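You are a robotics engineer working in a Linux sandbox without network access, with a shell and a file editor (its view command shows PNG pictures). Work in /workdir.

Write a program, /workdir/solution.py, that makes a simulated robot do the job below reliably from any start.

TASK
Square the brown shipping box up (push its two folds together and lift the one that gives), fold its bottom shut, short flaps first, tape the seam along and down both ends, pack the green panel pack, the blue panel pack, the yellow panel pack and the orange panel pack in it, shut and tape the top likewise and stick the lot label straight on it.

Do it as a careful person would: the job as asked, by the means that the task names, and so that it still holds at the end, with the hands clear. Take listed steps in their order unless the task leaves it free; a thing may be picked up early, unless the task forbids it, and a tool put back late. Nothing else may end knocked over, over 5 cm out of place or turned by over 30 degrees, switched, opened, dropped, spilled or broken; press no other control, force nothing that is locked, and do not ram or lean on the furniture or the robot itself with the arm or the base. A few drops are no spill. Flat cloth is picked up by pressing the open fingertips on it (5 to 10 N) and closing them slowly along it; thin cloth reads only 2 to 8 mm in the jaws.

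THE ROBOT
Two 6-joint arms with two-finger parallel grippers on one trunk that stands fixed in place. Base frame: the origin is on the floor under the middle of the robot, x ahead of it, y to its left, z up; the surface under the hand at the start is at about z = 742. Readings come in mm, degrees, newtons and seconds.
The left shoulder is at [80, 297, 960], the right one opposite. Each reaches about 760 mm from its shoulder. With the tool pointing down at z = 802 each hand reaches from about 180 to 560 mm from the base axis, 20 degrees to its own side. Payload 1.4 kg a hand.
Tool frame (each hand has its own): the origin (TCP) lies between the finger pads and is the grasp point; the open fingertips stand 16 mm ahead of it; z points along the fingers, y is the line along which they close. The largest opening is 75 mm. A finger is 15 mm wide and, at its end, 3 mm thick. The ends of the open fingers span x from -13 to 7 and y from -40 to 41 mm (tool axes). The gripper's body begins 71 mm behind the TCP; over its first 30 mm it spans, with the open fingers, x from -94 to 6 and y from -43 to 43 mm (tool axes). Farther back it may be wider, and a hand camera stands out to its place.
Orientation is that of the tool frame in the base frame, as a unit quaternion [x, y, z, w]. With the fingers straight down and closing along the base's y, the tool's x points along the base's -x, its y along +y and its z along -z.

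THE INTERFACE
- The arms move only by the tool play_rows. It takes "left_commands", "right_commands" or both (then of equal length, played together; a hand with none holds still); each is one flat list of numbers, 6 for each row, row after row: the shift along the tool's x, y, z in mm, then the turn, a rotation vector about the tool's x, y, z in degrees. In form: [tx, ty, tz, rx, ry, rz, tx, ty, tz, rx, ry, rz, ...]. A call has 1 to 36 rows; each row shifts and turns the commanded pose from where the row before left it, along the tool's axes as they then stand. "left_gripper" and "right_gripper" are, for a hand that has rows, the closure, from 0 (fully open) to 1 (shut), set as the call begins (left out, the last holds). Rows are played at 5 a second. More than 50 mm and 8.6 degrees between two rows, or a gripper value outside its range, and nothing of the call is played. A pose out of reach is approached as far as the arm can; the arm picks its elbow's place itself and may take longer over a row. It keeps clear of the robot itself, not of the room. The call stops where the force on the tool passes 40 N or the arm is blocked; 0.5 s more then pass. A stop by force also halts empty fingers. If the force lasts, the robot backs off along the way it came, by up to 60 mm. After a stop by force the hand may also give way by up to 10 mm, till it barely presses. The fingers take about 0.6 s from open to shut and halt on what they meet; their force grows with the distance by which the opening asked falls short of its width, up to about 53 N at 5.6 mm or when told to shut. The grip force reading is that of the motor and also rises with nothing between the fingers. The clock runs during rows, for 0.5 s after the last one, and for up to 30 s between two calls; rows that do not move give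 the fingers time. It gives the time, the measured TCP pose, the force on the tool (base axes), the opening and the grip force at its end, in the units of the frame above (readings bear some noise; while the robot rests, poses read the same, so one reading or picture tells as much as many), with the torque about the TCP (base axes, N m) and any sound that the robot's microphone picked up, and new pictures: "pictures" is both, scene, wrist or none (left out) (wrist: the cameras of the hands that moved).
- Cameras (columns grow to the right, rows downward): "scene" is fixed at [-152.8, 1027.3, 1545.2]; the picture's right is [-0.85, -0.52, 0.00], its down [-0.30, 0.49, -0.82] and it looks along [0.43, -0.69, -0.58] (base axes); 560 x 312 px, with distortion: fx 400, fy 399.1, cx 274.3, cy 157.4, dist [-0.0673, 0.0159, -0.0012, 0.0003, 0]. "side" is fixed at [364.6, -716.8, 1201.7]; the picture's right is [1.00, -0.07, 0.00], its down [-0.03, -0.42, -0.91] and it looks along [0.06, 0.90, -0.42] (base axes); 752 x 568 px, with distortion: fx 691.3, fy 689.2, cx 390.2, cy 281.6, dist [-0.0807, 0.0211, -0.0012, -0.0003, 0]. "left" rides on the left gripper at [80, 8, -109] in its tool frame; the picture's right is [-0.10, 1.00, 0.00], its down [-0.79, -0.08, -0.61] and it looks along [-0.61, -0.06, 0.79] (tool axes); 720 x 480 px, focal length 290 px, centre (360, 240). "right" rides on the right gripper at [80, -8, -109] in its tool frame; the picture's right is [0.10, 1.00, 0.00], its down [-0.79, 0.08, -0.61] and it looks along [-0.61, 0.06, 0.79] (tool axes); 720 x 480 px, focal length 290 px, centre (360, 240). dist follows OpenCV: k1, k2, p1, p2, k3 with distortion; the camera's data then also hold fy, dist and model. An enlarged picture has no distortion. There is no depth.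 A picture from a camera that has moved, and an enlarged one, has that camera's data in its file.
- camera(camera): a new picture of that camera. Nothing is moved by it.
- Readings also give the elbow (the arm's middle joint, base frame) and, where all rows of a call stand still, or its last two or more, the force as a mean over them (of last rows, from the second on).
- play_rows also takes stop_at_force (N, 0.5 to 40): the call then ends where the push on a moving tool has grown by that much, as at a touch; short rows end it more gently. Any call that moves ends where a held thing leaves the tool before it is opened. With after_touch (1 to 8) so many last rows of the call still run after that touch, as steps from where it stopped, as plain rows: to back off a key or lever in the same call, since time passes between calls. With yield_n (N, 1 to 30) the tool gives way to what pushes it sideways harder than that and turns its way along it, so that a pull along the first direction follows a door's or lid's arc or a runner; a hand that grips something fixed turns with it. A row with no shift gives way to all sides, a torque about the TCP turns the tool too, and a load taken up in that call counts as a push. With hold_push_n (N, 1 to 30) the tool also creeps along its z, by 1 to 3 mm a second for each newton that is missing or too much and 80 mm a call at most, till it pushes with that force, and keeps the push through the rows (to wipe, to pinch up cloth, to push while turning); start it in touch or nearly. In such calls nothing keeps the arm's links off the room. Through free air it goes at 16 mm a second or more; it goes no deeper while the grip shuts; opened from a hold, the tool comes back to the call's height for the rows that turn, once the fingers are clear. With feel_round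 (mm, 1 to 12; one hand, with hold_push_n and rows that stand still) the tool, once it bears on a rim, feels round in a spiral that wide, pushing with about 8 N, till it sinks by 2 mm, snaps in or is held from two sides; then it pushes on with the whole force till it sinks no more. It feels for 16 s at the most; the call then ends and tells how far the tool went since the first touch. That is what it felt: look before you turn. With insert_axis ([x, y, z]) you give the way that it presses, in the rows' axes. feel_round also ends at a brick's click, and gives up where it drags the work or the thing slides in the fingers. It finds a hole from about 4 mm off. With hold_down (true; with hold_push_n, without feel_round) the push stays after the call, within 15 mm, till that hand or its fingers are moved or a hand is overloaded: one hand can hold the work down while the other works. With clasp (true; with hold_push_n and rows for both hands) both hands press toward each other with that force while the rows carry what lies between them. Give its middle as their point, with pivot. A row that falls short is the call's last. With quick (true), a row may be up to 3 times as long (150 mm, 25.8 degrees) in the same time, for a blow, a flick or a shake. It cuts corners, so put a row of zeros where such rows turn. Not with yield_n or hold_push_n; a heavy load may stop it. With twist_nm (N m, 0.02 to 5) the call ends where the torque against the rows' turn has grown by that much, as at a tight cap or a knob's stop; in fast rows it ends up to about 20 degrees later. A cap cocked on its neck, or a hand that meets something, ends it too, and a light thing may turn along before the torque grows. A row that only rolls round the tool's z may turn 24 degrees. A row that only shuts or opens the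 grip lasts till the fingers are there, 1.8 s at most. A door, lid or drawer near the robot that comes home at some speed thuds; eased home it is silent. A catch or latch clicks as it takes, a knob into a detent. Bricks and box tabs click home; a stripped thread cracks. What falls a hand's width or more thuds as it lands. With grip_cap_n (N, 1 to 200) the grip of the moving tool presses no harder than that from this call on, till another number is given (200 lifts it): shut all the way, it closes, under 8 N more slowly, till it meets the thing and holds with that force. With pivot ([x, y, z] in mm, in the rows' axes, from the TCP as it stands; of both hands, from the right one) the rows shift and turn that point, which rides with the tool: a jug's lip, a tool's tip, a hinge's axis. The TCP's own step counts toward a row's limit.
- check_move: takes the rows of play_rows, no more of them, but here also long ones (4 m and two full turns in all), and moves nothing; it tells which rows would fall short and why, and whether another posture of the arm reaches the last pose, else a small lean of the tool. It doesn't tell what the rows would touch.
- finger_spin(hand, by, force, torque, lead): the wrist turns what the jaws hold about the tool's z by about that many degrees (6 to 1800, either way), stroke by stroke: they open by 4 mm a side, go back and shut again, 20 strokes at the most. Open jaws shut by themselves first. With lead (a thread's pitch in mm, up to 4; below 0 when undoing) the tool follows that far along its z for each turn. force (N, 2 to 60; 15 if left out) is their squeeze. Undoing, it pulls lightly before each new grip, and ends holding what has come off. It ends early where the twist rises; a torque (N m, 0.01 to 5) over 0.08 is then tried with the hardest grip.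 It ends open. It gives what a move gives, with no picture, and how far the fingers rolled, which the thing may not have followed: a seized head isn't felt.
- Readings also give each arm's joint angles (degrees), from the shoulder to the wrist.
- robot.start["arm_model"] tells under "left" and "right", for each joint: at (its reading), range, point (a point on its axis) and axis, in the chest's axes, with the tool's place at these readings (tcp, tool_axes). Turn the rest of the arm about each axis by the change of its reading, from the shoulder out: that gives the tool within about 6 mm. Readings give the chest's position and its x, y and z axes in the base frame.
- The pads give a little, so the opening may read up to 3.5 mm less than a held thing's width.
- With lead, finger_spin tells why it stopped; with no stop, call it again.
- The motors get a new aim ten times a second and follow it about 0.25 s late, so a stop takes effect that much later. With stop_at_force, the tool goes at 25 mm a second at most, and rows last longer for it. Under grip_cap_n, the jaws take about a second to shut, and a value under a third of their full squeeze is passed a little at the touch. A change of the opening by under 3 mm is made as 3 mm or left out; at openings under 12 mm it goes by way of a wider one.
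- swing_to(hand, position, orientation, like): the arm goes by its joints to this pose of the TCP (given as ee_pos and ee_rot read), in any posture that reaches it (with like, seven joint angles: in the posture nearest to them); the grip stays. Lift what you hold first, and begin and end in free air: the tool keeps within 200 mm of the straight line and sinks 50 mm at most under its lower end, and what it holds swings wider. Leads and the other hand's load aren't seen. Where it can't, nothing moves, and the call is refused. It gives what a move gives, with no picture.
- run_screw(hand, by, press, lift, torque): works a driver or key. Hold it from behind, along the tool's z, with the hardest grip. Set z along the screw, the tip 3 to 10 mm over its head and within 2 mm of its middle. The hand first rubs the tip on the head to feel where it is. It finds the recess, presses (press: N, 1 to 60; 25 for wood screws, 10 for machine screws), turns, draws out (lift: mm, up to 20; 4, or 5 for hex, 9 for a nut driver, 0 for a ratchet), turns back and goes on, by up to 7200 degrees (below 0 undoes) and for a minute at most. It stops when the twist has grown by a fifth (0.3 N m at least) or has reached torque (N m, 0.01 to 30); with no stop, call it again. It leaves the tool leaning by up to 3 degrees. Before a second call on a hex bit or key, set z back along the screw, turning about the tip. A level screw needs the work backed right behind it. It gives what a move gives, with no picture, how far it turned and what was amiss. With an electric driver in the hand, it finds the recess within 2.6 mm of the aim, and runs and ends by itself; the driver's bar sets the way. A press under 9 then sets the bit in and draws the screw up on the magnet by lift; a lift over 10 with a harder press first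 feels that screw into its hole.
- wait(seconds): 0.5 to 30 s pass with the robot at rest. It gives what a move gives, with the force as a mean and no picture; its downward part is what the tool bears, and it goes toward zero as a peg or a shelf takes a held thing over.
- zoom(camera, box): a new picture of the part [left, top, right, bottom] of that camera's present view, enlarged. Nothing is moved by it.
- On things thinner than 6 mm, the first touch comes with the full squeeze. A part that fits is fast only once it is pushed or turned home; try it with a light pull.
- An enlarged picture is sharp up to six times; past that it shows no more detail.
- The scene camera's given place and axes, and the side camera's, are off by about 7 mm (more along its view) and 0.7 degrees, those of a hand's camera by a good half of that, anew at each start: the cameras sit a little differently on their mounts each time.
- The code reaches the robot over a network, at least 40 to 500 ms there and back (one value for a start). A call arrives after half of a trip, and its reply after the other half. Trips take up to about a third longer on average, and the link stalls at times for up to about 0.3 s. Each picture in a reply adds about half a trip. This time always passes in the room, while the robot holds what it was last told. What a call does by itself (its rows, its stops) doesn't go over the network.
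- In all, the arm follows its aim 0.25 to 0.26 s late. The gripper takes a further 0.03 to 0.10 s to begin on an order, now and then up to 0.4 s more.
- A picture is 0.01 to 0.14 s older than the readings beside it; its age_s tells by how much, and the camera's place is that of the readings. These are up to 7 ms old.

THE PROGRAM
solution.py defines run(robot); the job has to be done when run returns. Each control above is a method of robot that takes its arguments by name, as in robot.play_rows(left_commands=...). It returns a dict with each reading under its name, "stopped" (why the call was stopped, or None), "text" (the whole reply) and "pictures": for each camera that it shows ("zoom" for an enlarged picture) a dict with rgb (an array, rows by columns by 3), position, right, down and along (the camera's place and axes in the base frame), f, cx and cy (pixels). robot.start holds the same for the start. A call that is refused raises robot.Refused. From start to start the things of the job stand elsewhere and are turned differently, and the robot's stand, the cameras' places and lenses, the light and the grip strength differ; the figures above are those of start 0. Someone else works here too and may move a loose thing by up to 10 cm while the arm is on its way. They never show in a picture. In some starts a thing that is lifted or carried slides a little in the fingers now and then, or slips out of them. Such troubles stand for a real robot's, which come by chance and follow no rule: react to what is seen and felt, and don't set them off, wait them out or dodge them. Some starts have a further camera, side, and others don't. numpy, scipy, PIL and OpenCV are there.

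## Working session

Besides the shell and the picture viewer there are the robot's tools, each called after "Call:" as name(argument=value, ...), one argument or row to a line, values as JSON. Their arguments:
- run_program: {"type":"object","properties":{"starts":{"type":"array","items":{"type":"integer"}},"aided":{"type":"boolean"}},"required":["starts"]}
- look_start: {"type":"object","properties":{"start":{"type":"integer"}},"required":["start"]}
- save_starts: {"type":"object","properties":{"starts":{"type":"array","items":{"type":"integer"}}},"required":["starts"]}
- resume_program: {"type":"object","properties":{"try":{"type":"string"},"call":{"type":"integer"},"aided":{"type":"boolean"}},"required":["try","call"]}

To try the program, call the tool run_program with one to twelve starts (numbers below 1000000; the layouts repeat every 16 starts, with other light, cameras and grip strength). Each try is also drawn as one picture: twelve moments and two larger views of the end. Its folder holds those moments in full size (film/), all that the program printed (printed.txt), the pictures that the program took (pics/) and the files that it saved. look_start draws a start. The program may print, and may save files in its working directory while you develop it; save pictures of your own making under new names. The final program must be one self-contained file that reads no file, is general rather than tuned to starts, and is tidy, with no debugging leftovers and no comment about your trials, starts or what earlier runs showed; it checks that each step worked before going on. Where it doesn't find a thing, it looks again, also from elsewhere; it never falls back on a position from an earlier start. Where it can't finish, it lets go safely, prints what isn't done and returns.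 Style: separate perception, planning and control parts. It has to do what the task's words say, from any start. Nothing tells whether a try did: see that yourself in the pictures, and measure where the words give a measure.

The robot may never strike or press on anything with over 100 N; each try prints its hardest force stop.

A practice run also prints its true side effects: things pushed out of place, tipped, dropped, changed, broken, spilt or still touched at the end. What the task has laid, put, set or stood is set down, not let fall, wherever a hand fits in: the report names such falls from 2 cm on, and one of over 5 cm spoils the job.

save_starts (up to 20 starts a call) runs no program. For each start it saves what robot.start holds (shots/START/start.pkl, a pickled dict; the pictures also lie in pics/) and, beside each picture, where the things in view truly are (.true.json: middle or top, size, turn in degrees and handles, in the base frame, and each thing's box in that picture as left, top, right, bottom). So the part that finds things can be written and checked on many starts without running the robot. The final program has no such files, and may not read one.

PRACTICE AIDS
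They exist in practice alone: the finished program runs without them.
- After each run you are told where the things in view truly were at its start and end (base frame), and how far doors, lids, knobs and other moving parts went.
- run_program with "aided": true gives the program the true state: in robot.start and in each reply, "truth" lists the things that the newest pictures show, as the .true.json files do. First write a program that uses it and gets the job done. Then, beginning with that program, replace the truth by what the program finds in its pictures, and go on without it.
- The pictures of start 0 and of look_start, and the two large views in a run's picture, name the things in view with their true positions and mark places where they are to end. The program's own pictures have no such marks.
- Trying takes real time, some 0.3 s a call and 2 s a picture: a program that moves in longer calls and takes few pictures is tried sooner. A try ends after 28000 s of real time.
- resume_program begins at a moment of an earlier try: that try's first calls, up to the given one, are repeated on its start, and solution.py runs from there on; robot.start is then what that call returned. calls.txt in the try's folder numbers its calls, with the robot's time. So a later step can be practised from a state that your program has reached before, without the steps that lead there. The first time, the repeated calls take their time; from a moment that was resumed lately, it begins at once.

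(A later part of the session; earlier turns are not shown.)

```bash
cd /workdir && cat src/65_planner.py src/60_clearance.py
```

```text
# ======================================================================================
# Planning: choosing places, grips and attitudes
# ======================================================================================

AMPLE = 20.0        # a rating, in mm to spare, that needs no bettering
GUN_LIFT = 145.0
PACK_OPENING, GUN_OPENING = 58.0, 60.0
HANDLING = {'tape gun': (GUN_OPENING, 200), **dict.fromkeys(PACK_COLOURS, (PACK_OPENING, 12))}     # opening and grip force


class Motion:
    """One hand's waypoints, with its opening and what it holds."""

    def __init__(self, hand, steps, opening=0, load=None):
        self.hand, self.steps, self.opening, self.load = hand, [as_step(step) for step in steps], opening, load


def best(options, rating, enough=AMPLE):
    """The first option that rates well enough, else the best, and its rating; `rating(option, floor)` may give up at the floor."""
    choice, top = None, -np.inf
    for option in options:
        score = rating(option, top)
        if score > top:
            choice, top = option, score
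        if top >= enough:
            break
    return choice, top


def need(choice, score, what, least=-3):
    if score < least:
        raise Setback('there is no room or reach to ' + what)
    return choice


def facing_robot(x, y):
    """The box's pose at a place, turned so that both hands can clasp its ends."""
    return flat_pose((x, y, MAT_Z), -90 + y / 7)


def footprint(pose, size, centre=(0, 0, 0)):
    """Low spheres that cover a rectangle on the table."""
    xs, ys = (np.linspace(-1, 1, int(length / 28) + 1) * (length / 2 - 16) for length in size[:2])
    return np.array([(*(pose @ (centre[0] + x, centre[1] + y, 0))[:2], TABLE_Z + 30, 24) for x in xs for y in ys])


class Planner:
    """Chooses among the ways to do a piece of work by their reach and clearance."""

    def __init__(self, arms, scene):
        self.arms, self.scene = arms, scene

    def space(self, *without, spheres=None):
        return Space(self.scene.blocks(*without), spheres)

    def spheres(self, motion, step):
        arm = self.arms[motion.hand]
        return Body(arm, motion.opening, motion.load and motion.load.spheres).spheres(arm.angles_for(step.pose)[0])

    def swept(self, motions):
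        return np.vstack([self.spheres(motion, step) for motion in motions for step in motion.steps])

    def rate(self, motion, floor=-np.inf, space=None, touched=None):
        """What a motion has to spare in reach and clearance; near the fingertips it may come close to what it touches."""
        score = AMPLE
        for step in motion.steps:
            score = min(score, 3 * self.arms[motion.hand].angles_for(step.pose, step.forces(motion.load))[1])
            if score <= floor:
                return score
        for step, surface in zip(motion.steps, touched or itertools.repeat(None)) if space else ():
            spheres = self.spheres(motion, step)
            gaps = space.arm_gaps(spheres)
            if surface:
                from_tip = np.linalg.norm(spheres[:, :3] - step.pose @ step.at, axis=1)
                gaps = np.minimum(gaps, surface.gaps(spheres) + np.maximum(0, 25 - .3 * from_tip))
            score = min(score, gaps.min())
            if score <= floor:
                break
        return score

    def choose(self, motions, space, touched=None):
        return best(motions, partial(self.rate, space=space, touched=touched))

    def over_table(self, *without):
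        """The obstacles for a hand that works right down at the table top."""
        return Space(self.scene.blocks(*without)[1:])

    def in_the_way(self, spheres):
        low = spheres[spheres[:, 2] - spheres[:, 3] < GUN_Z + 45]
        return [name for name in MOVABLE
                if name in self.scene and self.scene[name].pose and Space(self.scene[name].blocks()).gaps(low).min() < 5]

    # ---- looking

    def viewpoint(self, hand, point, bearing, space, distance=340, steepness=48):
        """A tool pose whose camera sees a point in the free part of its picture, looking about along this bearing."""
        def pose(turned, tilted, nearer, roll):
            ray = level(bearing + turned) * cosd(steepness + tilted) - EZ * sind(steepness + tilted)
            R = axes(ray, level(bearing + turned + 90)) @ turn(EZ, roll) @ turn(EX, -20)
            return Pose(point - ray * distance * (1 - nearer / 100), R) @ self.arms[hand].mount().inv()
        changes = sorted(itertools.product((0, 20, -20, 40, -40, 65, -65), (0, -10, 10, -20), (0, 15), (0, 30, -30, 60, -60)),
                         key=lambda change: np.abs(change) @ (1, 2, 1.5, .6))
        motion = need(*self.choose((Motion(hand, [pose(*change)], WIDEST) for change in changes), space), 'look at the work', 5)
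        return motion.steps[0].pose

    # ---- the box

    def roll(self, tube, spot, hand, space, first=0):
        pitches = (112, 118, 106, 124, 100, 130, 94)
        return self.choose((Motion(hand, rolling_path(tube, spot, hand, pitch)[first:], WIDEST) for pitch in pitches), space)

    def flip(self, box, spot, hand, space):
        options = itertools.product((150, 130, 175, 110), (180, 200, 160, 220, 140), (92, 105, 118, 80))
        return self.choose((Motion(hand, flipping_path(box, spot, hand, *option)) for option in options), space)

    def shove(self, box, spot, hand, space):
        options = itertools.product((180, 150, 210), (92, 270, 110, 250))
        return self.choose((Motion(hand, shoving_path(box, spot, hand, *option)) for option in options), space)

    def align(self, tube, goal, hand, space):
        return self.choose((Motion(hand, aligning_path(tube, goal, hand, pitch), WIDEST) for pitch in (140, 125, 155, 170)), space)

    def spin(self, box, goal, hand, space, ends=False):
        way = np.sign(wrap(goal.yaw - box.yaw))
        stations = [box.blend(at_height(goal, box.p[2]), part) for part in (0, 0, 0, .25, .5, .75, 1, 1, 1)]
        presses = [(0, 22), (0, 0)] + [(1, 0)] * 5 + [(0, 0), (0, 22)]
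        normal = unit(wall_push(stations[4], hand, way, ends, DOWN, 1).push)
        motions = (Motion(hand, [wall_push(at, hand, way, ends, R, *press) for at, press in zip(stations, presses)])
                   for R in attitudes(normal, (45, 30, 10), (0, 25, -25, 45, -45)))
        return self.choose(motions, space, [Space(standing_box(box.p[2], 90, 90).blocks(at)) for at in stations])

    def both(self, way, start, goal, *without, **options):
        """Both hands' motions in moving the box, and their joint rating."""
        motions, scores = zip(*(way(start, goal, hand, self.space('box', *without), **options) for hand in HANDS))
        return list(motions), min(scores)

    def work_at(self, spot):
        """The main motions of all the work on the standing box at this spot."""
        motions = self.both(self.flip, spot, spot, *MOVABLE)[0] + self.both(self.roll, spot, spot, *MOVABLE, first=8)[0]
        for rim in (UPTURNED_RIM, UPRIGHT_RIM):
            box, turned = at_height(spot, rim), flat_pose(at_height(spot, rim).p, TAPING_YAW)
            motions += [Motion(hand, [short_flap(box, hand, -30, 55), short_flap(box, hand, 160, 45, 4.5), long_flap(box, hand, -10, 0, 95),
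                                      long_flap(box, hand, -10), long_flap(box, hand, 20, 9), long_flap(box, hand, 90, 7)]) for hand in HANDS]
            steps = [stroke[-1] for stroke in taping_strokes(turned, WORK_GRIP).values()]
            motions.append(Motion('right', steps, 22, Load(self.scene['tape gun'], WORK_GRIP)))
        load = Load(pack('blue'), Pose((-4, 0, -4), DOWN))
        slots = [(x, y, MAT_Z + 7 + 40 * layer) for x, y, layer in PACK_SLOTS]
        return motions + [self.packing(box, HANDS[k // 2], load, slot)[0] for k, slot in enumerate(slots)]

    def work_spot(self):
        """Where the box is to stand for all the work on it, and the room that this work takes, as spheres."""
        space, plans = self.space('box', *MOVABLE), []
        for x, y in itertools.product((395, 380, 410, 425), (-20, 0, -40, 20, -55)):
            spot = facing_robot(x, y)
            motions = self.work_at(spot)
            room = np.vstack([self.swept(motions), (x, y, TABLE_Z + 30, np.hypot(HALF_LENGTH, HALF_WIDTH) + 15)])
            score = min(self.scene.inset([spot.p]) - 80, *(self.rate(motion, space=space) for motion in motions))
            plans.append((score - 1.5 * len(self.in_the_way(room)), spot, room))
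        score, spot, room = max(plans, key=lambda plan: plan[0])
        return need(spot, score, 'work on the box', -15), room

    def squaring(self, flat, goal, shift, spot, floor=-np.inf):
        """The rating of squaring the box up after drawing it to a goal, and the room that this takes."""
        tube, strokes = goal @ Pose(EX * shift), squaring_strokes(goal, shift)
        motions = [Motion(hand, path[::-8], HOOK_OPENING * (hand == 'right')) for stroke in strokes.values() for hand, path in stroke.items()]
        motions += [Motion(hand, [fold_pinch(goal, 2, 0, 12)[hand], fold_pinch(goal, 30, 16)[hand]]) for hand in HANDS]
        motions += [Motion(hand, dragging_path(flat, goal, hand)[3:6:2]) for hand in HANDS if goal is not flat]
        space = self.over_table('box', *MOVABLE)
        lying = footprint(goal, *sleeve().bulk[0])
        score = min(self.scene.inset(lying) + 25, AMPLE if goal is flat else space.gaps(lying).min() + 15)
        for motion in motions:
            score = min(score, self.rate(motion, floor, space)) if score > floor else score
        if score <= floor:
            return score, None
        rolls, rolling = self.both(self.roll, tube, spot, *MOVABLE)
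        room = [self.swept(motions + rolls), footprint(tube, *sleeve(90).bulk[0])]
        if goal is not flat:
            passed = np.vstack([footprint(flat.blend(goal, part), *sleeve().bulk[0]) for part in (.35, .7, 1)])
            room.append(passed[Space(sleeve().blocks(flat.moved(EZ * 22))).gaps(passed) > -20])
        return min(score, rolling), np.vstack(room)

    def squaring_plan(self, flat, spot, may_drag):
        """Where to draw the flat box, how far to shift it as it opens, and the room needed."""
        options = [(flat, shift) for shift in (0, 30, 60, 90, 120)]
        for x, y, shift in itertools.product((420, 445, 400), (0, -30, 30, -60, -90), (0, 50, 100)) if may_drag else ():
            options.append((facing_robot(x, y) @ Pose(-EX * shift), shift))

        def cost(goal, shift):
            return abs(shift) / 60 + (0 if goal is flat else 3 + flat.gap(goal)[0] / 60)

        def rating(option, floor):
            score, room = self.squaring(flat, *option, spot, floor + cost(*option)) if 12 - cost(*option) > floor else (floor, None)
            return floor if room is None else min(score, 12) - cost(*option) - 3 * len(self.in_the_way(room))
        (goal, shift), _ = best(sorted(options, key=lambda option: cost(*option)), rating)
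        return goal, shift, self.squaring(flat, goal, shift, spot)[1]

    def rolling_start(self, tube, spot):
        """Where to shove the lying sleeve so that it can be stood up from there."""
        def rating(goal, floor):
            lying = footprint(goal, *sleeve(90).bulk[0])
            score = min(self.both(self.roll, goal, spot, *MOVABLE)[1], self.over_table('box', *MOVABLE).gaps(lying).min() + 15, 10)
            cost = tube.gap(goal)[0] / 25
            return min(score, self.both(self.align, tube, goal, *MOVABLE)[1]) - cost if score - cost > floor else floor
        return best((facing_robot(x, y) for x in (425, 400, 450) for y in range(30, -121, -30)), rating)[0]

    def steadying(self, box, load):
        """Where the left fingertips hold the box down beside the seam while the gun passes."""
        strokes = taping_strokes(box, load.grip)
        passing = Motion('right', strokes['over'][-1:] + strokes['along'][:-1] + strokes['down'][1::5] + strokes['down'][2:3] + strokes['cut'][-1:], 22, load)
        spots = [box @ (x, 58, 1.5) for x in (-40, 0, 40)]
        motions = (Motion('left', [touch(spot, -EZ, R, 0, 22), touch(spot, -EZ, R), touch(spot, -EZ, R, 20)])
                   for spot in spots for R in attitudes(-box.R[:, 1]) + attitudes(box.R[:, 0]))
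        top = Space(standing_box(box.p[2], 90, 90).blocks(box))
        return self.choose(motions, self.space('box', spheres=self.swept([passing])), [top] * 3)

    # ---- loose things

    def gripping(self, thing, pose, hand, grip, floor=-np.inf):
        """The rating of a grip on a thing that lies at this pose."""
        tool, lift = pose @ grip, GUN_LIFT if grip is WORK_GRIP else 55
        return self.rate(Motion(hand, [tool, tool.moved(EZ * lift)], HANDLING[thing.name][0]), floor, self.over_table(thing.name))

    def opening(self, hand, thing, tool):
        """How wide there is room to open the fingers round a thing."""
        space, least = Space(self.scene.blocks(thing.name)[2:]), HANDLING[thing.name][0]
        return best((least + 14, least + 7, least), lambda mm, _: space.gaps(placed_spheres(tool, hand_spheres(mm))).min(), 6)[0]

    def hover(self, hand, tool, heights):
        """A pose straight above this one, at the first of these heights that is well in reach."""
        return best((tool.moved(EZ * height) for height in heights), lambda pose, _: self.rate(Motion(hand, [pose])))[0]

    def carry_grip(self, gun, *places):
        """The most upright grip that takes the gun from where it lies to these places."""
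        def rating(grip, floor):
            return min(self.gripping(gun, pose, 'right', grip, floor) for pose in (gun.pose, *places))
        return need(*best(CARRY_GRIPS, rating, 10), 'grip the tape gun', -8)

    def pack_grip(self, thing, hand, tilts):
        return best(pack_grips(thing, hand, tilts), lambda grip, floor: self.gripping(thing, thing.pose, hand, grip)
                    - 12 * np.linalg.norm(grip.R[:2, 2]))

    def freeing(self, thing, hand):
        """A place near a hemmed-in pack where it can be gripped, and the fingertips' motion that pushes it there."""
        space = self.over_table(thing.name)

        def nudge(way, distance):
            goal = thing.pose @ Pose(way * distance)
            motions = (Motion(hand, nudging_path(thing, way, distance, R)) for R in attitudes(goal.R @ way, (5, 30), (0, 20, -20, 35, -35)))
            return goal, *self.choose(motions, space, [Space(thing.blocks(at)) for at in [thing.pose] * 2 + [goal] * 3])

        def rating(option, floor):
            way = [thing.pose @ Pose(np.multiply(*option) * part) for part in (.3, .65, 1)]
            passed = np.vstack([placed_spheres(pose, thing.spheres) for pose in way])
            score = min(self.scene.inset(passed) - 10, space.gaps(passed).min() + 10)
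            grips = pack_grips(thing, hand, ANY_TILT) if score > floor else ()
            score = min(score, best(grips, partial(self.gripping, thing, way[-1], hand), 5)[1])
            return min(score, nudge(*option)[2] + 4) if score > floor else score
        options = ((way, distance) for distance in (30, 60, 90, 130) for way in (EX, -EX, EY, -EY))
        return nudge(*need(*best(options, rating, 5), 'push the %s clear' % title(thing.name), -5))[:2]

    def packing(self, box, hand, load, slot):
        for apex in (215, 320, 600):
            motion, score = self.choose((Motion(hand, packing_path(box, hand, load, slot, tilt, apex), 46, load) for tilt in (15, 22, 30, 38)), None)
            if score > 3:
                break
        return motion, score

    def parking(self, thing, hand, grips, room, bearings):
        """The nearest place outside the room where a thing can lie, turned from the arm's line by one of these bearings."""
        for other in (self.scene[name] for name in MOVABLE if name in self.scene and name != thing.name):
            if other.pose:
                room = np.vstack([room, placed_spheres(other.pose, np.column_stack([cuboid((24, 56, 0)), [30] * 8]))])
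        room = room[room[:, 2] - room[:, 3] < GUN_Z + 50]
        space, poses = Space(self.scene.blocks(thing.name)[1:], room), []
        for x, y, bearing in itertools.product(range(180, 620, 20), range(140, 760, 20), bearings):
            place = vec(x, y * SIDE[hand], thing.z)
            poses.append(flat_pose(place, heading(outward(hand, place)) + bearing))

        def rating(pose, floor):
            spheres = placed_spheres(pose, thing.spheres)
            score = self.scene.inset(spheres) - 10
            score = min(score, space.gaps(spheres).min()) if score > floor else score
            for grip in grips:
                score = min(score, self.gripping(thing, pose, hand, grip, floor)) if score > floor else score
            return score
        poses.sort(key=lambda pose: vec(1, .5) @ thing.source.gap(pose))
        return need(*best(poses, rating), 'put the %s aside' % title(thing.name), 0)

    # ---- the label

    def label_place(self, box, grip):
        """Where on the box's top, lengthwise beside the seam, and at what pitch the left hand can lay the label."""
        top, others = Space(self.scene['box'].blocks()), self.space('box')

        def rating(option, floor):
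            over, *_, laid = label_lowering(*option)
            ways = [laid @ flat_pose((0, 0, 0), yaw) @ grip for yaw in (-6, 6)] + [over @ grip]
            return self.rate(Motion('left', ways), floor, others, [top] * 3)
        return best(itertools.product([box @ flat_pose((0, y, 3), yaw) for y in (37, -37) for yaw in (-90, 90)], (24, 30, 36, 42)), rating, 11)

    def label_pinch(self, label, box):
        """The bearing, the way round and the tilt with which the left hand pinches the label's free end."""
        space, feeder = self.space('lot label'), Space(label.blocks()[:1])

        def rating(option, floor):
            path = peeling_path(label.pose, label_grip(*option))
            score = self.rate(Motion('left', path, LABEL_OPENING), floor, space, [feeder] * len(path))
            return min(score, self.label_place(box, label_grip(*option[:2]))[1]) if score > floor else score
        options = itertools.product((0, 15, -15, 30, -30, 45, -45), (-1, 1), (18, 24, 30, 36))
        return best(sorted(options, key=lambda option: abs(option[0]) + 8 * option[1] + 2 * option[2]), rating, 11)

    def dabbing(self, place, left_arm):
        """The right hand's attitude for pressing the label on while the left hand still holds it."""
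        top, space = Space(self.scene['box'].blocks()), self.space('box', spheres=left_arm)
        return best(attitudes(-place.R[:, 1], (20, 35, 50)), lambda R, floor: self.rate(Motion('right', label_dab(place, R, 25)[:3]), floor, space, [top] * 3))


# ======================================================================================
# Planning: clearance and free routes
# ======================================================================================

HAND_PART, UPPER_ARM_PART = slice(-18), slice(-7, None)       # of an arm's spheres


@lru_cache(maxsize=64)
def hand_spheres(opening):
    """The hand as spheres (x, y, z, radius) in the tool frame."""
    layers = ((12, (-9, 3), 4), (2, (-19, -8, 2), 5), (-12, (-31, -15, 0), 7), (-28, (-45, -24, -3), 9),
              (-44, (-60, -42, -23, -5), 11), (-58, (-76, -53, -30, -7), 13))
    fingers = [(x, side * (opening / 2 + .9 * r), z, r) for side in (-1, 1) for z, xs, r in layers for x in xs]
    body = [(x, y, -86, 19) for x in (-78, -55, -33, -10) for y in (-27, 0, 27)] + [(-44, 0, z, 34) for z in (-118, -142, -166)]
    camera = [(x, 0, -114, 10) for x in (10, 26, 42, 58)] + [(82, 0, -112, 22)]
    return np.array(fingers + body + camera, float)


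class Body:
    """An arm with its hand, and with what that holds, as spheres."""

    def __init__(self, arm, opening, load=None):
        self.arm = arm
        self.hand = hand_spheres(opening) if load is None else np.vstack([hand_spheres(opening), load])
        self.radii = np.r_[self.hand[:, 3], [36] * 4, [33] * 7, 56, [45] * 6]

    def centres(self, q):
        tool, points, directions = self.arm.chain(q + self.arm.errors[:6])
        wrist = tool @ (-HAND_OFFSET, 0, -HAND_LENGTH)
        forearm = turn(directions[2], np.degrees(np.arctan2(60, 245))) @ (points[3] - points[2]) * 245 / FOREARM
        return self.arm.errors[6:9] + np.vstack([
            tool @ self.hand[:, :3], wrist + np.outer((50, 72), unit(points[4] - wrist)),
            points[3] + np.outer((-10, 10), directions[3]), points[3] - np.outer(np.linspace(.12, 1, 7), forearm),
            points[1] + np.outer(np.linspace(0, 1, 7), points[2] - points[1])])

    def spheres(self, q):
        return np.column_stack([self.centres(q), self.radii])


def distances(spheres, others):
    return (cdist(spheres[:, :3], others[:, :3]) - others[:, 3]).min(1) - spheres[:, 3]


def apart(spheres, others):
    return distances(spheres, others).min()


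class Space:
    """What a moving arm has to keep clear of: blocks, and spheres of the other arm."""

    def __init__(self, blocks, spheres=None):
        self.R, self.half = np.array([b.pose.R for b in blocks]), np.array([b.half for b in blocks])[:, None]
        self.origin = np.array([b.pose.p @ b.pose.R for b in blocks])[:, None]
        self.spheres = spheres

    def gaps(self, spheres):
        """Each sphere's distance to the nearest obstacle."""
        out = np.abs(spheres[:, :3] @ self.R - self.origin) - self.half
        gaps = (np.linalg.norm(np.maximum(out, 0), axis=2) + np.minimum(out.max(2), 0)).min(0) - spheres[:, 3]
        return gaps if self.spheres is None else np.minimum(gaps, distances(spheres, self.spheres))

    def arm_gaps(self, spheres):
        """The same for an arm's spheres, whose hand also has to keep off its own upper arm."""
        gaps = self.gaps(spheres)
        gaps[HAND_PART] = np.minimum(gaps[HAND_PART], distances(spheres[HAND_PART], spheres[UPPER_ARM_PART]))
        return gaps

    def clearance(self, body, q):
        return self.arm_gaps(body.spheres(q)).min()


def find_route(body, space, start, goal):
    """Joint angles to pass, in straight joint moves, so as to get from start to goal with as wide a berth as there is."""
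    for margin, widening in ((22, .25), (15, .08), (8, 0)):
        route = search_route(body, space, start, goal, margin, widening)
        if route:
            return route
    raise Setback('there is no free way for the %s arm' % body.arm.hand)


def search_route(body, space, start, goal, margin, widening):
    """Grows routes from both ends, whose clearance widens with the distance from them up to a margin; None if they never meet."""
    ends = [(s[:, :3], space.arm_gaps(s) - 2) for s in (body.spheres(start), body.spheres(goal))]
    weights = vec(7, 7, 6, 4, 3, 2)       # rough mm per degree

    def free(q):
        spheres = body.spheres(q)
        needs = [gaps + widening * np.linalg.norm(spheres[:, :3] - centres, axis=1) for centres, gaps in ends]
        return (space.arm_gaps(spheres) >= np.minimum(np.minimum(*needs), margin)).all()

    def passable(a, b):
        count = int(np.linalg.norm((b - a) * weights) / 14) + 1
        order = np.argsort(np.arange(count) * .618 % 1)[::-1]
        return all(free(a + (b - a) * (k + .5) / count) for k in order)

    def shortened(route):
        if len(route) < 3:
            return route
        skip = next(k for k in range(len(route) - 1, 0, -1) if k == 1 or passable(route[0], route[k]))
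        return route[:1] + shortened(route[skip:])

    if passable(start, goal):
        return [goal]
    random = np.random.default_rng(0)
    trees = [[[start]], [[goal]]]
    for attempt in range(1500):
        grown, other = trees[attempt % 2], trees[1 - attempt % 2]
        spread = vec(15, 20, 20, 25, 25, 25) * random.uniform(.2, 1 + attempt / 200)
        aim = start + (goal - start) * random.random() + spread * random.normal(size=6)
        if attempt % 50 < 2:
            aim = body.arm.angles_for(body.arm.pose_at(grown[0][0]).moved(EZ * 90))[0]
        aim = np.clip(aim, *(JOINT_RANGE + (4, -4)).T)
        branch = min(grown, key=lambda b: np.linalg.norm((b[-1] - aim) * weights))
        new = branch[-1] + (aim - branch[-1]) / max(1, np.linalg.norm((aim - branch[-1]) * weights) / random.uniform(40, 200))
        if not (free(new) and passable(branch[-1], new)):
            continue
        grown.append(branch + [new])
        for meeting in (other[0], min(other, key=lambda b: np.linalg.norm((b[-1] - new) * weights))):
            if passable(new, meeting[-1]):
                route = grown[-1] + meeting[::-1]
                return shortened(route[::-1] if attempt % 2 else route)[1:]
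    return None
```

```bash
cd /workdir && cat src/47_scene.py src/25_things.py src/20_arm.py
```

```text
# ======================================================================================
# Perception: the table and what lies on it
# ======================================================================================

SURVEY_POSTURES = [[-15, -8, 103, 85, 90, -15], [-15, 10, 87, 70, 88, -10], [35, 16, 80, 82, 90, 22], [40, -6, 103, 84, 90, 40]]
FURNITURE = [Block(Pose((500, 0, TABLE_Z - 100)), (1400, 2400, 200)), Block(Pose((0, 0, 826)), (338, 880, 82))]
NOT_YET_SEEN = [Block(Pose((615, 0, 885), turn(EY, CARD_LEAN)), (12, 1460, 340)), Block(Pose((500, 0, 790)), (700, 1400, 100))]


class Scene(dict):
    """The loose things by name, the table's outline and the fixed obstacles."""

    def __init__(self):
        super().__init__((thing.name, thing) for thing in (sleeve(spread=0), tape_gun(), lot_label(), *map(pack, PACK_COLOURS)))
        self.fixed, self.table = FURNITURE + NOT_YET_SEEN, None

    def put(self, thing, pose):
        self[thing.name], thing.pose = thing, pose
        return thing

    def blocks(self, *without):
        return self.fixed + [block for name, thing in self.items() if thing.pose and name not in without for block in thing.blocks()]

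    def inset(self, points):
        """How far the outermost of these points lies inside the table's edge."""
        return min(cv2.pointPolygonTest(self.table, (float(x), float(y)), True) for x, y, *_ in points)


def find_card(points):
    """The leaning instruction card, as the plane that most of the scene points above the table lie on."""
    points = points[(points[:, 2] > TABLE_Z + 20) & (points[:, 2] < TABLE_Z + 300) & (np.abs(points[:, 1]) < 600)]
    most, card = 0, None
    for yaw in range(-35, 36):
        R = turn(EZ, yaw) @ turn(EY, CARD_LEAN)
        depth, across, _ = (points @ R).T
        near = np.abs(depth - np.arange(-100, 500, 3)[:, None]) < 5
        on = near[near.sum(1).argmax()]
        if on.sum() > most:
            middle = R @ vec(depth[on].mean(), np.percentile(across[on], (2, 98)).mean(), 0)
            most, card = on.sum(), Pose(middle + R[:, 2] * (TABLE_Z - middle[2]) / R[2, 2], R)
    if most < 30:
        raise Failure('the instruction card is not found')
    return Block(card, (60, CARD_WIDTH + 30, CARD_HEIGHT), (28, 0, CARD_HEIGHT / 2))


def find_table(views):
    """The outline of the table top, as a convex polygon."""
    green = cv2.morphologyEx((Chart.votes(views, 'table', TABLE_Z) > .2).astype(np.uint8), cv2.MORPH_OPEN, np.ones((3, 3)))
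    count, labels = cv2.connectedComponents(green)
    pieces = [Chart.points(0)[labels == k][:, :2] for k in range(1, count)]
    pieces = [piece for piece in pieces if len(piece) > 100 and np.abs(piece[:, 1]).min() < 500]
    if not pieces:
        raise Failure('the table is not found')
    return cv2.convexHull(np.vstack(pieces).astype(np.float32))[:, 0]


def recognise(thing, views):
    """Looks for a thing where it was, then round about, anywhere and in its other forms; gives it and its sighting, or None."""
    guesses, found = [], []
    if thing.pose:
        sighting = fit_shape(thing.shape, views, at_height(thing.pose, thing.z))
        if sighting.sound(.8):
            return thing, sighting
        guesses = [sighting.pose] + [thing.pose.moved(70 * level(bearing)) for bearing in range(0, 360, 60)]
        found = [(thing, sighting)]
    for form in [thing] + [variant() for variant in thing.variants]:
        found.append((form, search_shape(form.shape, views, form.z, form.yaws, guesses)))
        if found[-1][1].sound(.8):
            break

    def trust(item):
        form, sighting = item
        before = thing.pose or sighting.pose
        turned = abs(wrap(sighting.pose.yaw - before.yaw, form.yaws.stop - form.yaws.start))
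        return sighting.share - .04 * (form is not thing) - .1 * (before.gap(sighting.pose)[0] > 120) - .41 * (turned > 100)
    found = [(form, sighting) for form, sighting in found if sighting.sound() and (form is thing or sighting.length > 340)]
    return max((item for item in found if trust(item) > .6), key=trust, default=None)


def height_error(scene, views):
    """By how much the calibrated arms see the things on the table too high."""
    free = ON_TABLE + (0, 0, 5, 0, 0, 0)
    errors = [fit_shape(thing.shape, views, thing.pose, free).pose.p[2] - thing.z for thing in scene.values() if thing.pose]
    return float(np.median(errors or 0))


TAPE_CONTRAST = .12


def patch_tint(view, centre, u, v):
    """The hue of a small rectangle with these half sides, or None where it is hidden or seen edge on."""
    points = centre + np.array([a * u + b * v for a in np.linspace(-1, 1, 9) for b in np.linspace(-1, 1, 9)])
    if view.sample(view.clear, points).min() > .9 and unit(view.pose.p - centre) @ unit(np.cross(u, v)) > .3:
        return np.array([np.median(view.sample(tint, points)) for tint in view.tints[:2]])


def tape_contrasts(box, views):
    """How the hue along the tape's way, from one end wall to the other, differs from the card beside it; NaN where unseen."""
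    stations = [((x, 0, 2), EX) for x in np.linspace(-96, 96, 9)] + [((end * HALF_LENGTH, 0, -28), -end * EZ) for end in (-1, 1)]
    contrasts = []
    for point, along in stations:
        rows = [[patch_tint(view, box @ (point + EY * y), box.R @ along * 9, box.R[:, 1] * 9) for y in (-12, 12, -44, 44)] for view in views]
        contrasts.append(max((np.linalg.norm(row[k] - row[k + 2]) for row in rows for k in (0, 1)
                              if row[k] is not None and row[k + 2] is not None), default=np.nan))
    return np.array(contrasts)


def moved_to(thing, views):
    """The new place of a thing, if these views show that it has been shifted."""
    sighting = fit_shape(thing.shape, views, thing.pose)
    if not sighting.sound(.7, 5):
        sighting = search_shape(thing.shape, views, thing.z, thing.yaws)
    return at_height(sighting.pose, thing.z) if sighting.sound(.8) and 18 < thing.pose.gap(sighting.pose)[0] < 130 else None


def seen_grip(thing, grip, view):
    """The grip in which a hand's own view shows what it held in this grip; None if that is askew, or if the gun droops."""
    nearest = {colour: [max((grip.inv() @ part for part in parts), key=lambda part: part[:, 0].mean())]
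               for colour, parts in thing.shape.layers().items()}
    is_pack = thing.name in PACK_COLOURS
    sighting = fit_shape(Shape(nearest), [view], view.tool, vec(12, 1, 4 if is_pack else 10, 0, 0, 0))
    shift = view.tool.inv() @ sighting.pose
    return grip @ shift.inv() if (sighting.share > .35 if is_pack else sighting.share > .7 and shift.p[2] < 5) else None


def shows_pack(view, thing, pose):
    """Whether a pack's colour shows round the edge of its top, as it would with the pack at this pose."""
    points = pose @ (np.array(list(itertools.product(np.linspace(-.42, .42, 15), (-.39, -.33, .33, .39), [0]))) * thing.bulk[0][0])
    return view.sample(view.masks['table' if thing.name == 'green' else thing.name], points).mean() > .35


def label_twist(label, views, expected):
    """How a pinched label is shifted and turned in its plane from this pose; None if it is not seen there."""
    pinch = Pose(LABEL_PINCH)
    sighting = max((fit_shape(label.shape, views, expected @ pinch @ Pose(R=turn(EZ, twist) @ turn(EX, -4)) @ pinch.inv(), vec(8, 8, 4, 6, 4, 10))
                    for twist in (0, -10, 10)), key=lambda sighting: sighting.share)
    offset = expected.inv() @ sighting.pose
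    return flat_pose(offset.p * (1, 1, 0), offset.yaw) if sighting.share > .55 else None


# ======================================================================================
# The things of the job
# ======================================================================================

# The flat or lying box has its frame on the mat under the middle of the lower long wall, the standing box in the
# middle of its upper rim; x runs along the long walls to the robot's right.
HALF_LENGTH, HALF_WIDTH, WALL, FLAP, BOARD = 113.0, 78.0, 101.0, 76.0, 3.5
LONG_WALL, SHORT_WALL, HALF_SLEEVE = 220.0, 150.0, WALL / 2 + FLAP
SHORT_HINGE, LONG_HINGE = 111.5, 76.5
UPRIGHT_RIM, UPTURNED_RIM = MAT_Z + WALL + 1, MAT_Z + WALL + FLAP
PACK_COLOURS = ('green', 'blue', 'yellow', 'orange')
MOVABLE = ('tape gun', *PACK_COLOURS)
PACK_SIZES = ((82, 46, 40), (82, 40, 46), (46, 40, 82))      # as it lies, fallen on its side, standing on end
LABEL_SIZE, LABEL_Z = (60, 90, 0), 815.0      # the label's y runs from its free end into the feeder
LABEL_PINCH = vec(0, -35, 0)
GUN_Z = 769.0       # the gun's frame lies in the middle of its handle, with x toward its nose
GUN_HUB, GUN_ROLLER = vec(130, 27, 0), vec(231, -32, 0)
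CARD_LEAN, CARD_WIDTH, CARD_HEIGHT = 31.0, 440.0, 330.0


def title(name):
    return name + ' panel pack' * (name in PACK_COLOURS)


def cuboid(size, centre=(0, 0, 0)):
    return np.array(list(itertools.product((-.5, .5), repeat=3))) * size + centre


def disc(radius, centre):
    return np.array([radius * level(a) for a in range(0, 360, 20)]) + centre


class Block:
    """A box-shaped obstacle."""

    def __init__(self, pose, size, centre=(0, 0, 0)):
        self.pose, self.half = pose @ Pose(centre), np.asarray(size, float) / 2

    def corners(self):
        return self.pose @ cuboid(2 * self.half)


class Shape:
    """How a thing looks: `layers(*joints)` gives its convex parts, as arrays of corners, for each colour."""

    def __init__(self, layers, joints=(), spreads=()):
        self.layers = layers if callable(layers) else partial(dict, layers)
        self.joints, self.spreads = np.array(joints, float), np.array(spreads, float)


def sleeve_layers(angle):
    wall = cuboid((LONG_WALL + BOARD * sind(angle), 2 * HALF_SLEEVE, BOARD), (0, 0, BOARD / 2))
    return {'card': [np.vstack([wall, wall + SHORT_WALL * vec(cosd(angle), 0, sind(angle)) + EZ * BOARD])]}


def box_layers(depth, shear, *flaps):
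    """The standing box with this shear and these angles of its left, right, near and far flaps."""
    parts = [cuboid((LONG_WALL + BOARD, SHORT_WALL + 2 * BOARD, depth), (0, 0, -depth / 2))]
    for inward, angle in zip((EX, -EX, EY, -EY), flaps):
        width, hinge = (SHORT_WALL, -inward * LONG_WALL / 2 - EZ * 4) if inward[0] else (LONG_WALL, -inward * LONG_HINGE)
        frame = Pose(hinge, axes(EZ * cosd(angle) + inward * sind(angle), np.cross(EZ, inward)))
        parts.append(frame @ cuboid((width - 6, BOARD, FLAP), (0, 0, FLAP / 2)))
    return {'card': [part + np.outer(part[:, 1], (sind(shear), cosd(shear) - 1, 0)) for part in parts]}


class Thing:
    """A loose thing: how it looks and lies, its bulk as blocks and as spheres in its own frame, and where it is."""

    def __init__(self, name, shape, z, yaws, bulk, spheres=None, weight=0, centre=(0, 0, 0), variants=()):
        self.name, self.shape, self.z, self.yaws, self.bulk = name, shape, z, yaws, bulk
        self.spheres, self.weight, self.centre, self.variants = spheres, weight, centre, variants
        self.pose, self.source, self.joints = None, None, shape.joints

    def blocks(self, pose=None):
        return [Block(pose or self.pose, size, centre) for size, centre in self.bulk]


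def placed_spheres(pose, spheres):
    return np.column_stack([pose @ spheres[:, :3], spheres[:, 3]])


def sleeve(angle=2.0, spread=40):
    """The box lying on a long wall, its end walls raised by this angle."""
    lean, height = SHORT_WALL * cosd(angle), SHORT_WALL * sind(angle) + 2 * BOARD
    bulk = [((LONG_WALL + abs(lean) + 2 * BOARD, 2 * HALF_SLEEVE, height), (lean / 2, 0, height / 2))]
    return Thing('box', Shape(sleeve_layers, [angle], [spread]), MAT_Z, range(-135, -44, 5), bulk,
                 variants=[partial(sleeve, other) for other in (2, 30, 60, 90) if spread])


def standing_box(rim, short=0, long=0, spread=25, variants=None):
    """The box standing with its upper rim at this height and its upper flaps folded in by these angles."""
    depth, above = rim - MAT_Z, FLAP * cosd(min(short, long)) + 1
    shape = Shape(partial(box_layers, depth), [0, short, short, long, long], [3] + [spread] * 4)
    bulk = [((2 * HALF_LENGTH, 2 * HALF_WIDTH, depth + above), (0, 0, (above - depth) / 2))]
    return Thing('box', shape, rim, range(-160, 20, 6), bulk,
                 variants=variants or [partial(standing_box, rim, *flaps) for flaps in ((0, 0), (70, 48), (90, 90))])


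def pack(colour, size=PACK_SIZES[0]):
    """A pack about the middle of its top; the green one stands out from the table by its label, or else by its lighter top."""
    length, width, height = size
    body, label = [cuboid(size, (0, 0, -height / 2))], [cuboid((73, 19, 0))]
    if size == PACK_SIZES[0]:
        layers = {'label on green': label} if colour == 'green' else {colour: body, 'neutral': label}
    else:
        layers = {colour: [cuboid((length, width, 0))] if colour == 'green' else body}
    centres = np.vstack([cuboid(vec(*size) - 22), cuboid((0, width - 22, height - 22))[:4]]) - EZ * height / 2
    return Thing(colour, Shape(layers), TABLE_Z + height, range(0, 180, 10), [(size, (0, 0, -height / 2))],
                 np.column_stack([centres, [14] * 12]), .8, (0, 0, -height / 2),
                 [partial(pack, colour, other) for other in PACK_SIZES if other != size])


def tape_gun():
    handle = np.vstack([cuboid((126, 21, 22)), cuboid((119, 14, 30))]) + EX * 5.5
    bulk = [((130, 24, 44), (5, 0, -7)), ((40, 56, 30), (55, 4, -14)), ((108, 108, 58), GUN_HUB), ((62, 70, 56), (214, -10, -1))]
    spheres = ([(x, 0, 0, 18) for x in (-45, -20, 5, 30, 55)] + [(x, y, z, 16) for x, y in ((200, -10), (232, -28)) for z in (-16, 0, 16)]
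               + [(*(GUN_HUB + 30 * level(a) + EZ * z), 24) for a in range(0, 360, 60) for z in (-8, 8)])
    return Thing('tape gun', Shape({'red': [handle, disc(36, GUN_HUB + EZ * 24)]}), GUN_Z, range(0, 360, 6), bulk,
                 np.array(spheres, float), 4.4, (102, 15, -2))


def lot_label():
    """The label, with the feeder that it lies on as part of its bulk."""
    return Thing('lot label', Shape({'white': [cuboid(LABEL_SIZE)]}), LABEL_Z, range(-180, 0, 10),
                 [((122, 120, 75), (0, 38, -38)), ((60, 90, 2), (0, 0, 0))],
                 np.array([(x, y, -4, 17) for x in (-15, 15) for y in (-28, 0, 28)], float))


# ======================================================================================
# Arm kinematics
# ======================================================================================

JOINT_RANGE = np.array([[-148, 173], [-88, 118], [2, 166], [-88, 88], [2, 178], [-118, 118]], float)
JOINT_FLEX = vec(0, .05, .03, .4, .6, .2)       # degrees per N m
JOINT_GIVE = vec(.716, .716, .716, 5.73, 5.73, 5.73)       # degrees per N m by which a motor trails its command
JOINT_PLAY = vec(0, 0, 0, .1, .1, .06)          # degrees, taken up by gravity
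UPPER_ARM, FOREARM, WRIST_LINK, HAND_LENGTH, HAND_OFFSET = 264.0, np.hypot(60, 245), 74.1, 166.25, 44.0
WIDEST = 75.0
CAMERA_MOUNT = {
    'left': Pose((81.2, 9.15, -110.05), axes((-.6092, -.059, .7908), (-.0967, .9953, 0))),
    'right': Pose((80.1, -7.85, -109.2), axes((-.6091, .0602, .7908), (.098, .9952, 0)))}


def outward(hand, point):
    """The level direction from a hand's shoulder to a point."""
    return unit((point - vec(60, 300 * SIDE[hand], 0)) * (1, 1, 0))


class Arm:
    """One arm: its nominal kinematics, and how far the real one departs from its readings."""

    def __init__(self, hand):
        self.hand, s = hand, SIDE[hand]
        self.side = s
        self.points = np.array([[60, 300 * s, 919.1], [80, 300 * s, 960], [80, 300 * s, 1224], [20, 300 * s, 1469],
                                [-19.5, 300 * s, 1543.1], [20, 264.8 * s, 1543.1]])
        self.axes = np.array([[0, 0, -s], [0, 1, 0], [0, 1, 0], [0, 1, 0], [-s, 0, 0], [0, 1, 0]], float)
        self.zero_tool = Pose((64, 133.8 * s, 1543.1), axes((0, -s, 0), EX))
        self.errors = np.zeros(15)      # joint offsets (6), base shift (3), camera shift (3), camera turn (3)
        self.grey = vec(55, 55, 55)     # how its camera shows its own grey gripper

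    def chain(self, q):
        """Nominal tool pose, and a point on and the direction of each joint's axis."""
        R, t, points, directions = np.eye(3), np.zeros(3), [], []
        for point, axis, angle in zip(self.points, self.axes, q):
            points.append(R @ point + t)
            directions.append(R @ axis)
            R = R @ from_rotvec(axis * angle)
            t = points[-1] - R @ point
        return Pose(t, R) @ self.zero_tool, np.array(points), np.array(directions)

    def forward(self, q):
        return self.chain(q)[0]

    def command(self, q):
        """The pose to ask for so as to get these angles, as far as the joints go."""
        return self.forward(np.clip(q, *JOINT_RANGE.T))

    def inverse(self, pose):
        """Nominal joint angles (elbow up) and the arm's spare length; below 0 is out of reach."""
        s = self.side
        wrist = pose.p - HAND_OFFSET * pose.R[:, 0] - HAND_LENGTH * pose.R[:, 2] - vec(60, 300 * s, 960)
        azimuth = heading(wrist)
        x, _, z = (turn(EZ, -azimuth) @ pose.R).T
        pitch = np.degrees(np.arctan2(z[0], z[2]))
        pitch += 360 * (pitch < -70)
        out = np.hypot(wrist[0], wrist[1]) - 20 - WRIST_LINK * sind(pitch)
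        up = wrist[2] - WRIST_LINK * cosd(pitch)
        span = np.hypot(out, up)
        bend = np.arccos(np.clip((span ** 2 - UPPER_ARM ** 2 - FOREARM ** 2) / (2 * UPPER_ARM * FOREARM), -1, 1))
        shoulder = np.degrees(np.arctan2(out, up) - np.arctan2(FOREARM * np.sin(bend), UPPER_ARM + FOREARM * np.cos(bend)))
        elbow = np.degrees(bend + np.arctan2(60, 245))
        x0 = vec(cosd(pitch), 0, -sind(pitch))
        q = vec(-s * azimuth, shoulder, elbow, pitch - shoulder - elbow, np.degrees(np.arccos(np.clip(-s * z[1], -1, 1))),
                -s * np.degrees(np.arctan2(np.cross(x0, x) @ z, x0 @ x)))
        return q, UPPER_ARM + FOREARM - span

    def bend(self, q):
        """True minus read joint angles: offsets, and flex and play under the arm's own weight."""
        tool, points, directions = self.chain(q)
        wrist = tool @ (-HAND_OFFSET, 0, -HAND_LENGTH)
        centres = np.array([points[0], (points[1] + points[2]) / 2, (points[2] + points[3]) / 2, (points[3] + wrist) / 2,
                            wrist, tool @ (-36, 0, -91)])
        weights = vec(0, 12.2, 8.3, 4.5, 3.4, 4.9)
        lever = np.cumsum((weights[:, None] * centres)[::-1], 0)[::-1] - np.cumsum(weights[::-1])[::-1, None] * points
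        torque = (lever[:, 0] * directions[:, 1] - lever[:, 1] * directions[:, 0]) / 1000
        return self.errors[:6] + JOINT_FLEX * torque + JOINT_PLAY * np.tanh(torque / .03)

    def torques(self, q, forces):
        """Joint torques from outside forces, each given as (point in the tool frame, force)."""
        tool, points, directions = self.chain(q)
        return sum(((np.cross(tool @ at - points, force) * directions).sum(1) / 1000 for at, force in forces), np.zeros(6))

    def correction(self, q, torques=0):
        """The motion that takes anything read on the hand at these angles to its true place."""
        return self.forward(q + self.bend(q) + JOINT_FLEX * torques).moved(self.errors[6:9]) @ self.forward(q).inv()

    def mount(self):
        nominal = CAMERA_MOUNT[self.hand]
        return Pose(nominal.p + self.errors[9:12], from_rotvec(self.errors[12:15]) @ nominal.R)

    def angles_for(self, pose, forces=()):
        """The angles to ask for so that the tool truly has this pose under these forces, and their margin to the limits."""
        true, spare = self.inverse(pose.moved(-self.errors[6:9]))
        q = true - self.bend(true)
        if forces:
            q = q - (JOINT_FLEX + JOINT_GIVE) * self.torques(true, forces)
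        return q, min((q - JOINT_RANGE[:, 0]).min(), (JOINT_RANGE[:, 1] - q).min(), spare / 2)

    def pose_at(self, q, forces=()):
        """Where the tool truly comes to rest when these angles are asked for."""
        true = q
        for _ in range(3):
            true = q + self.bend(true) + (JOINT_FLEX + JOINT_GIVE) * self.torques(true, forces)
        return self.forward(true).moved(self.errors[6:9])
```

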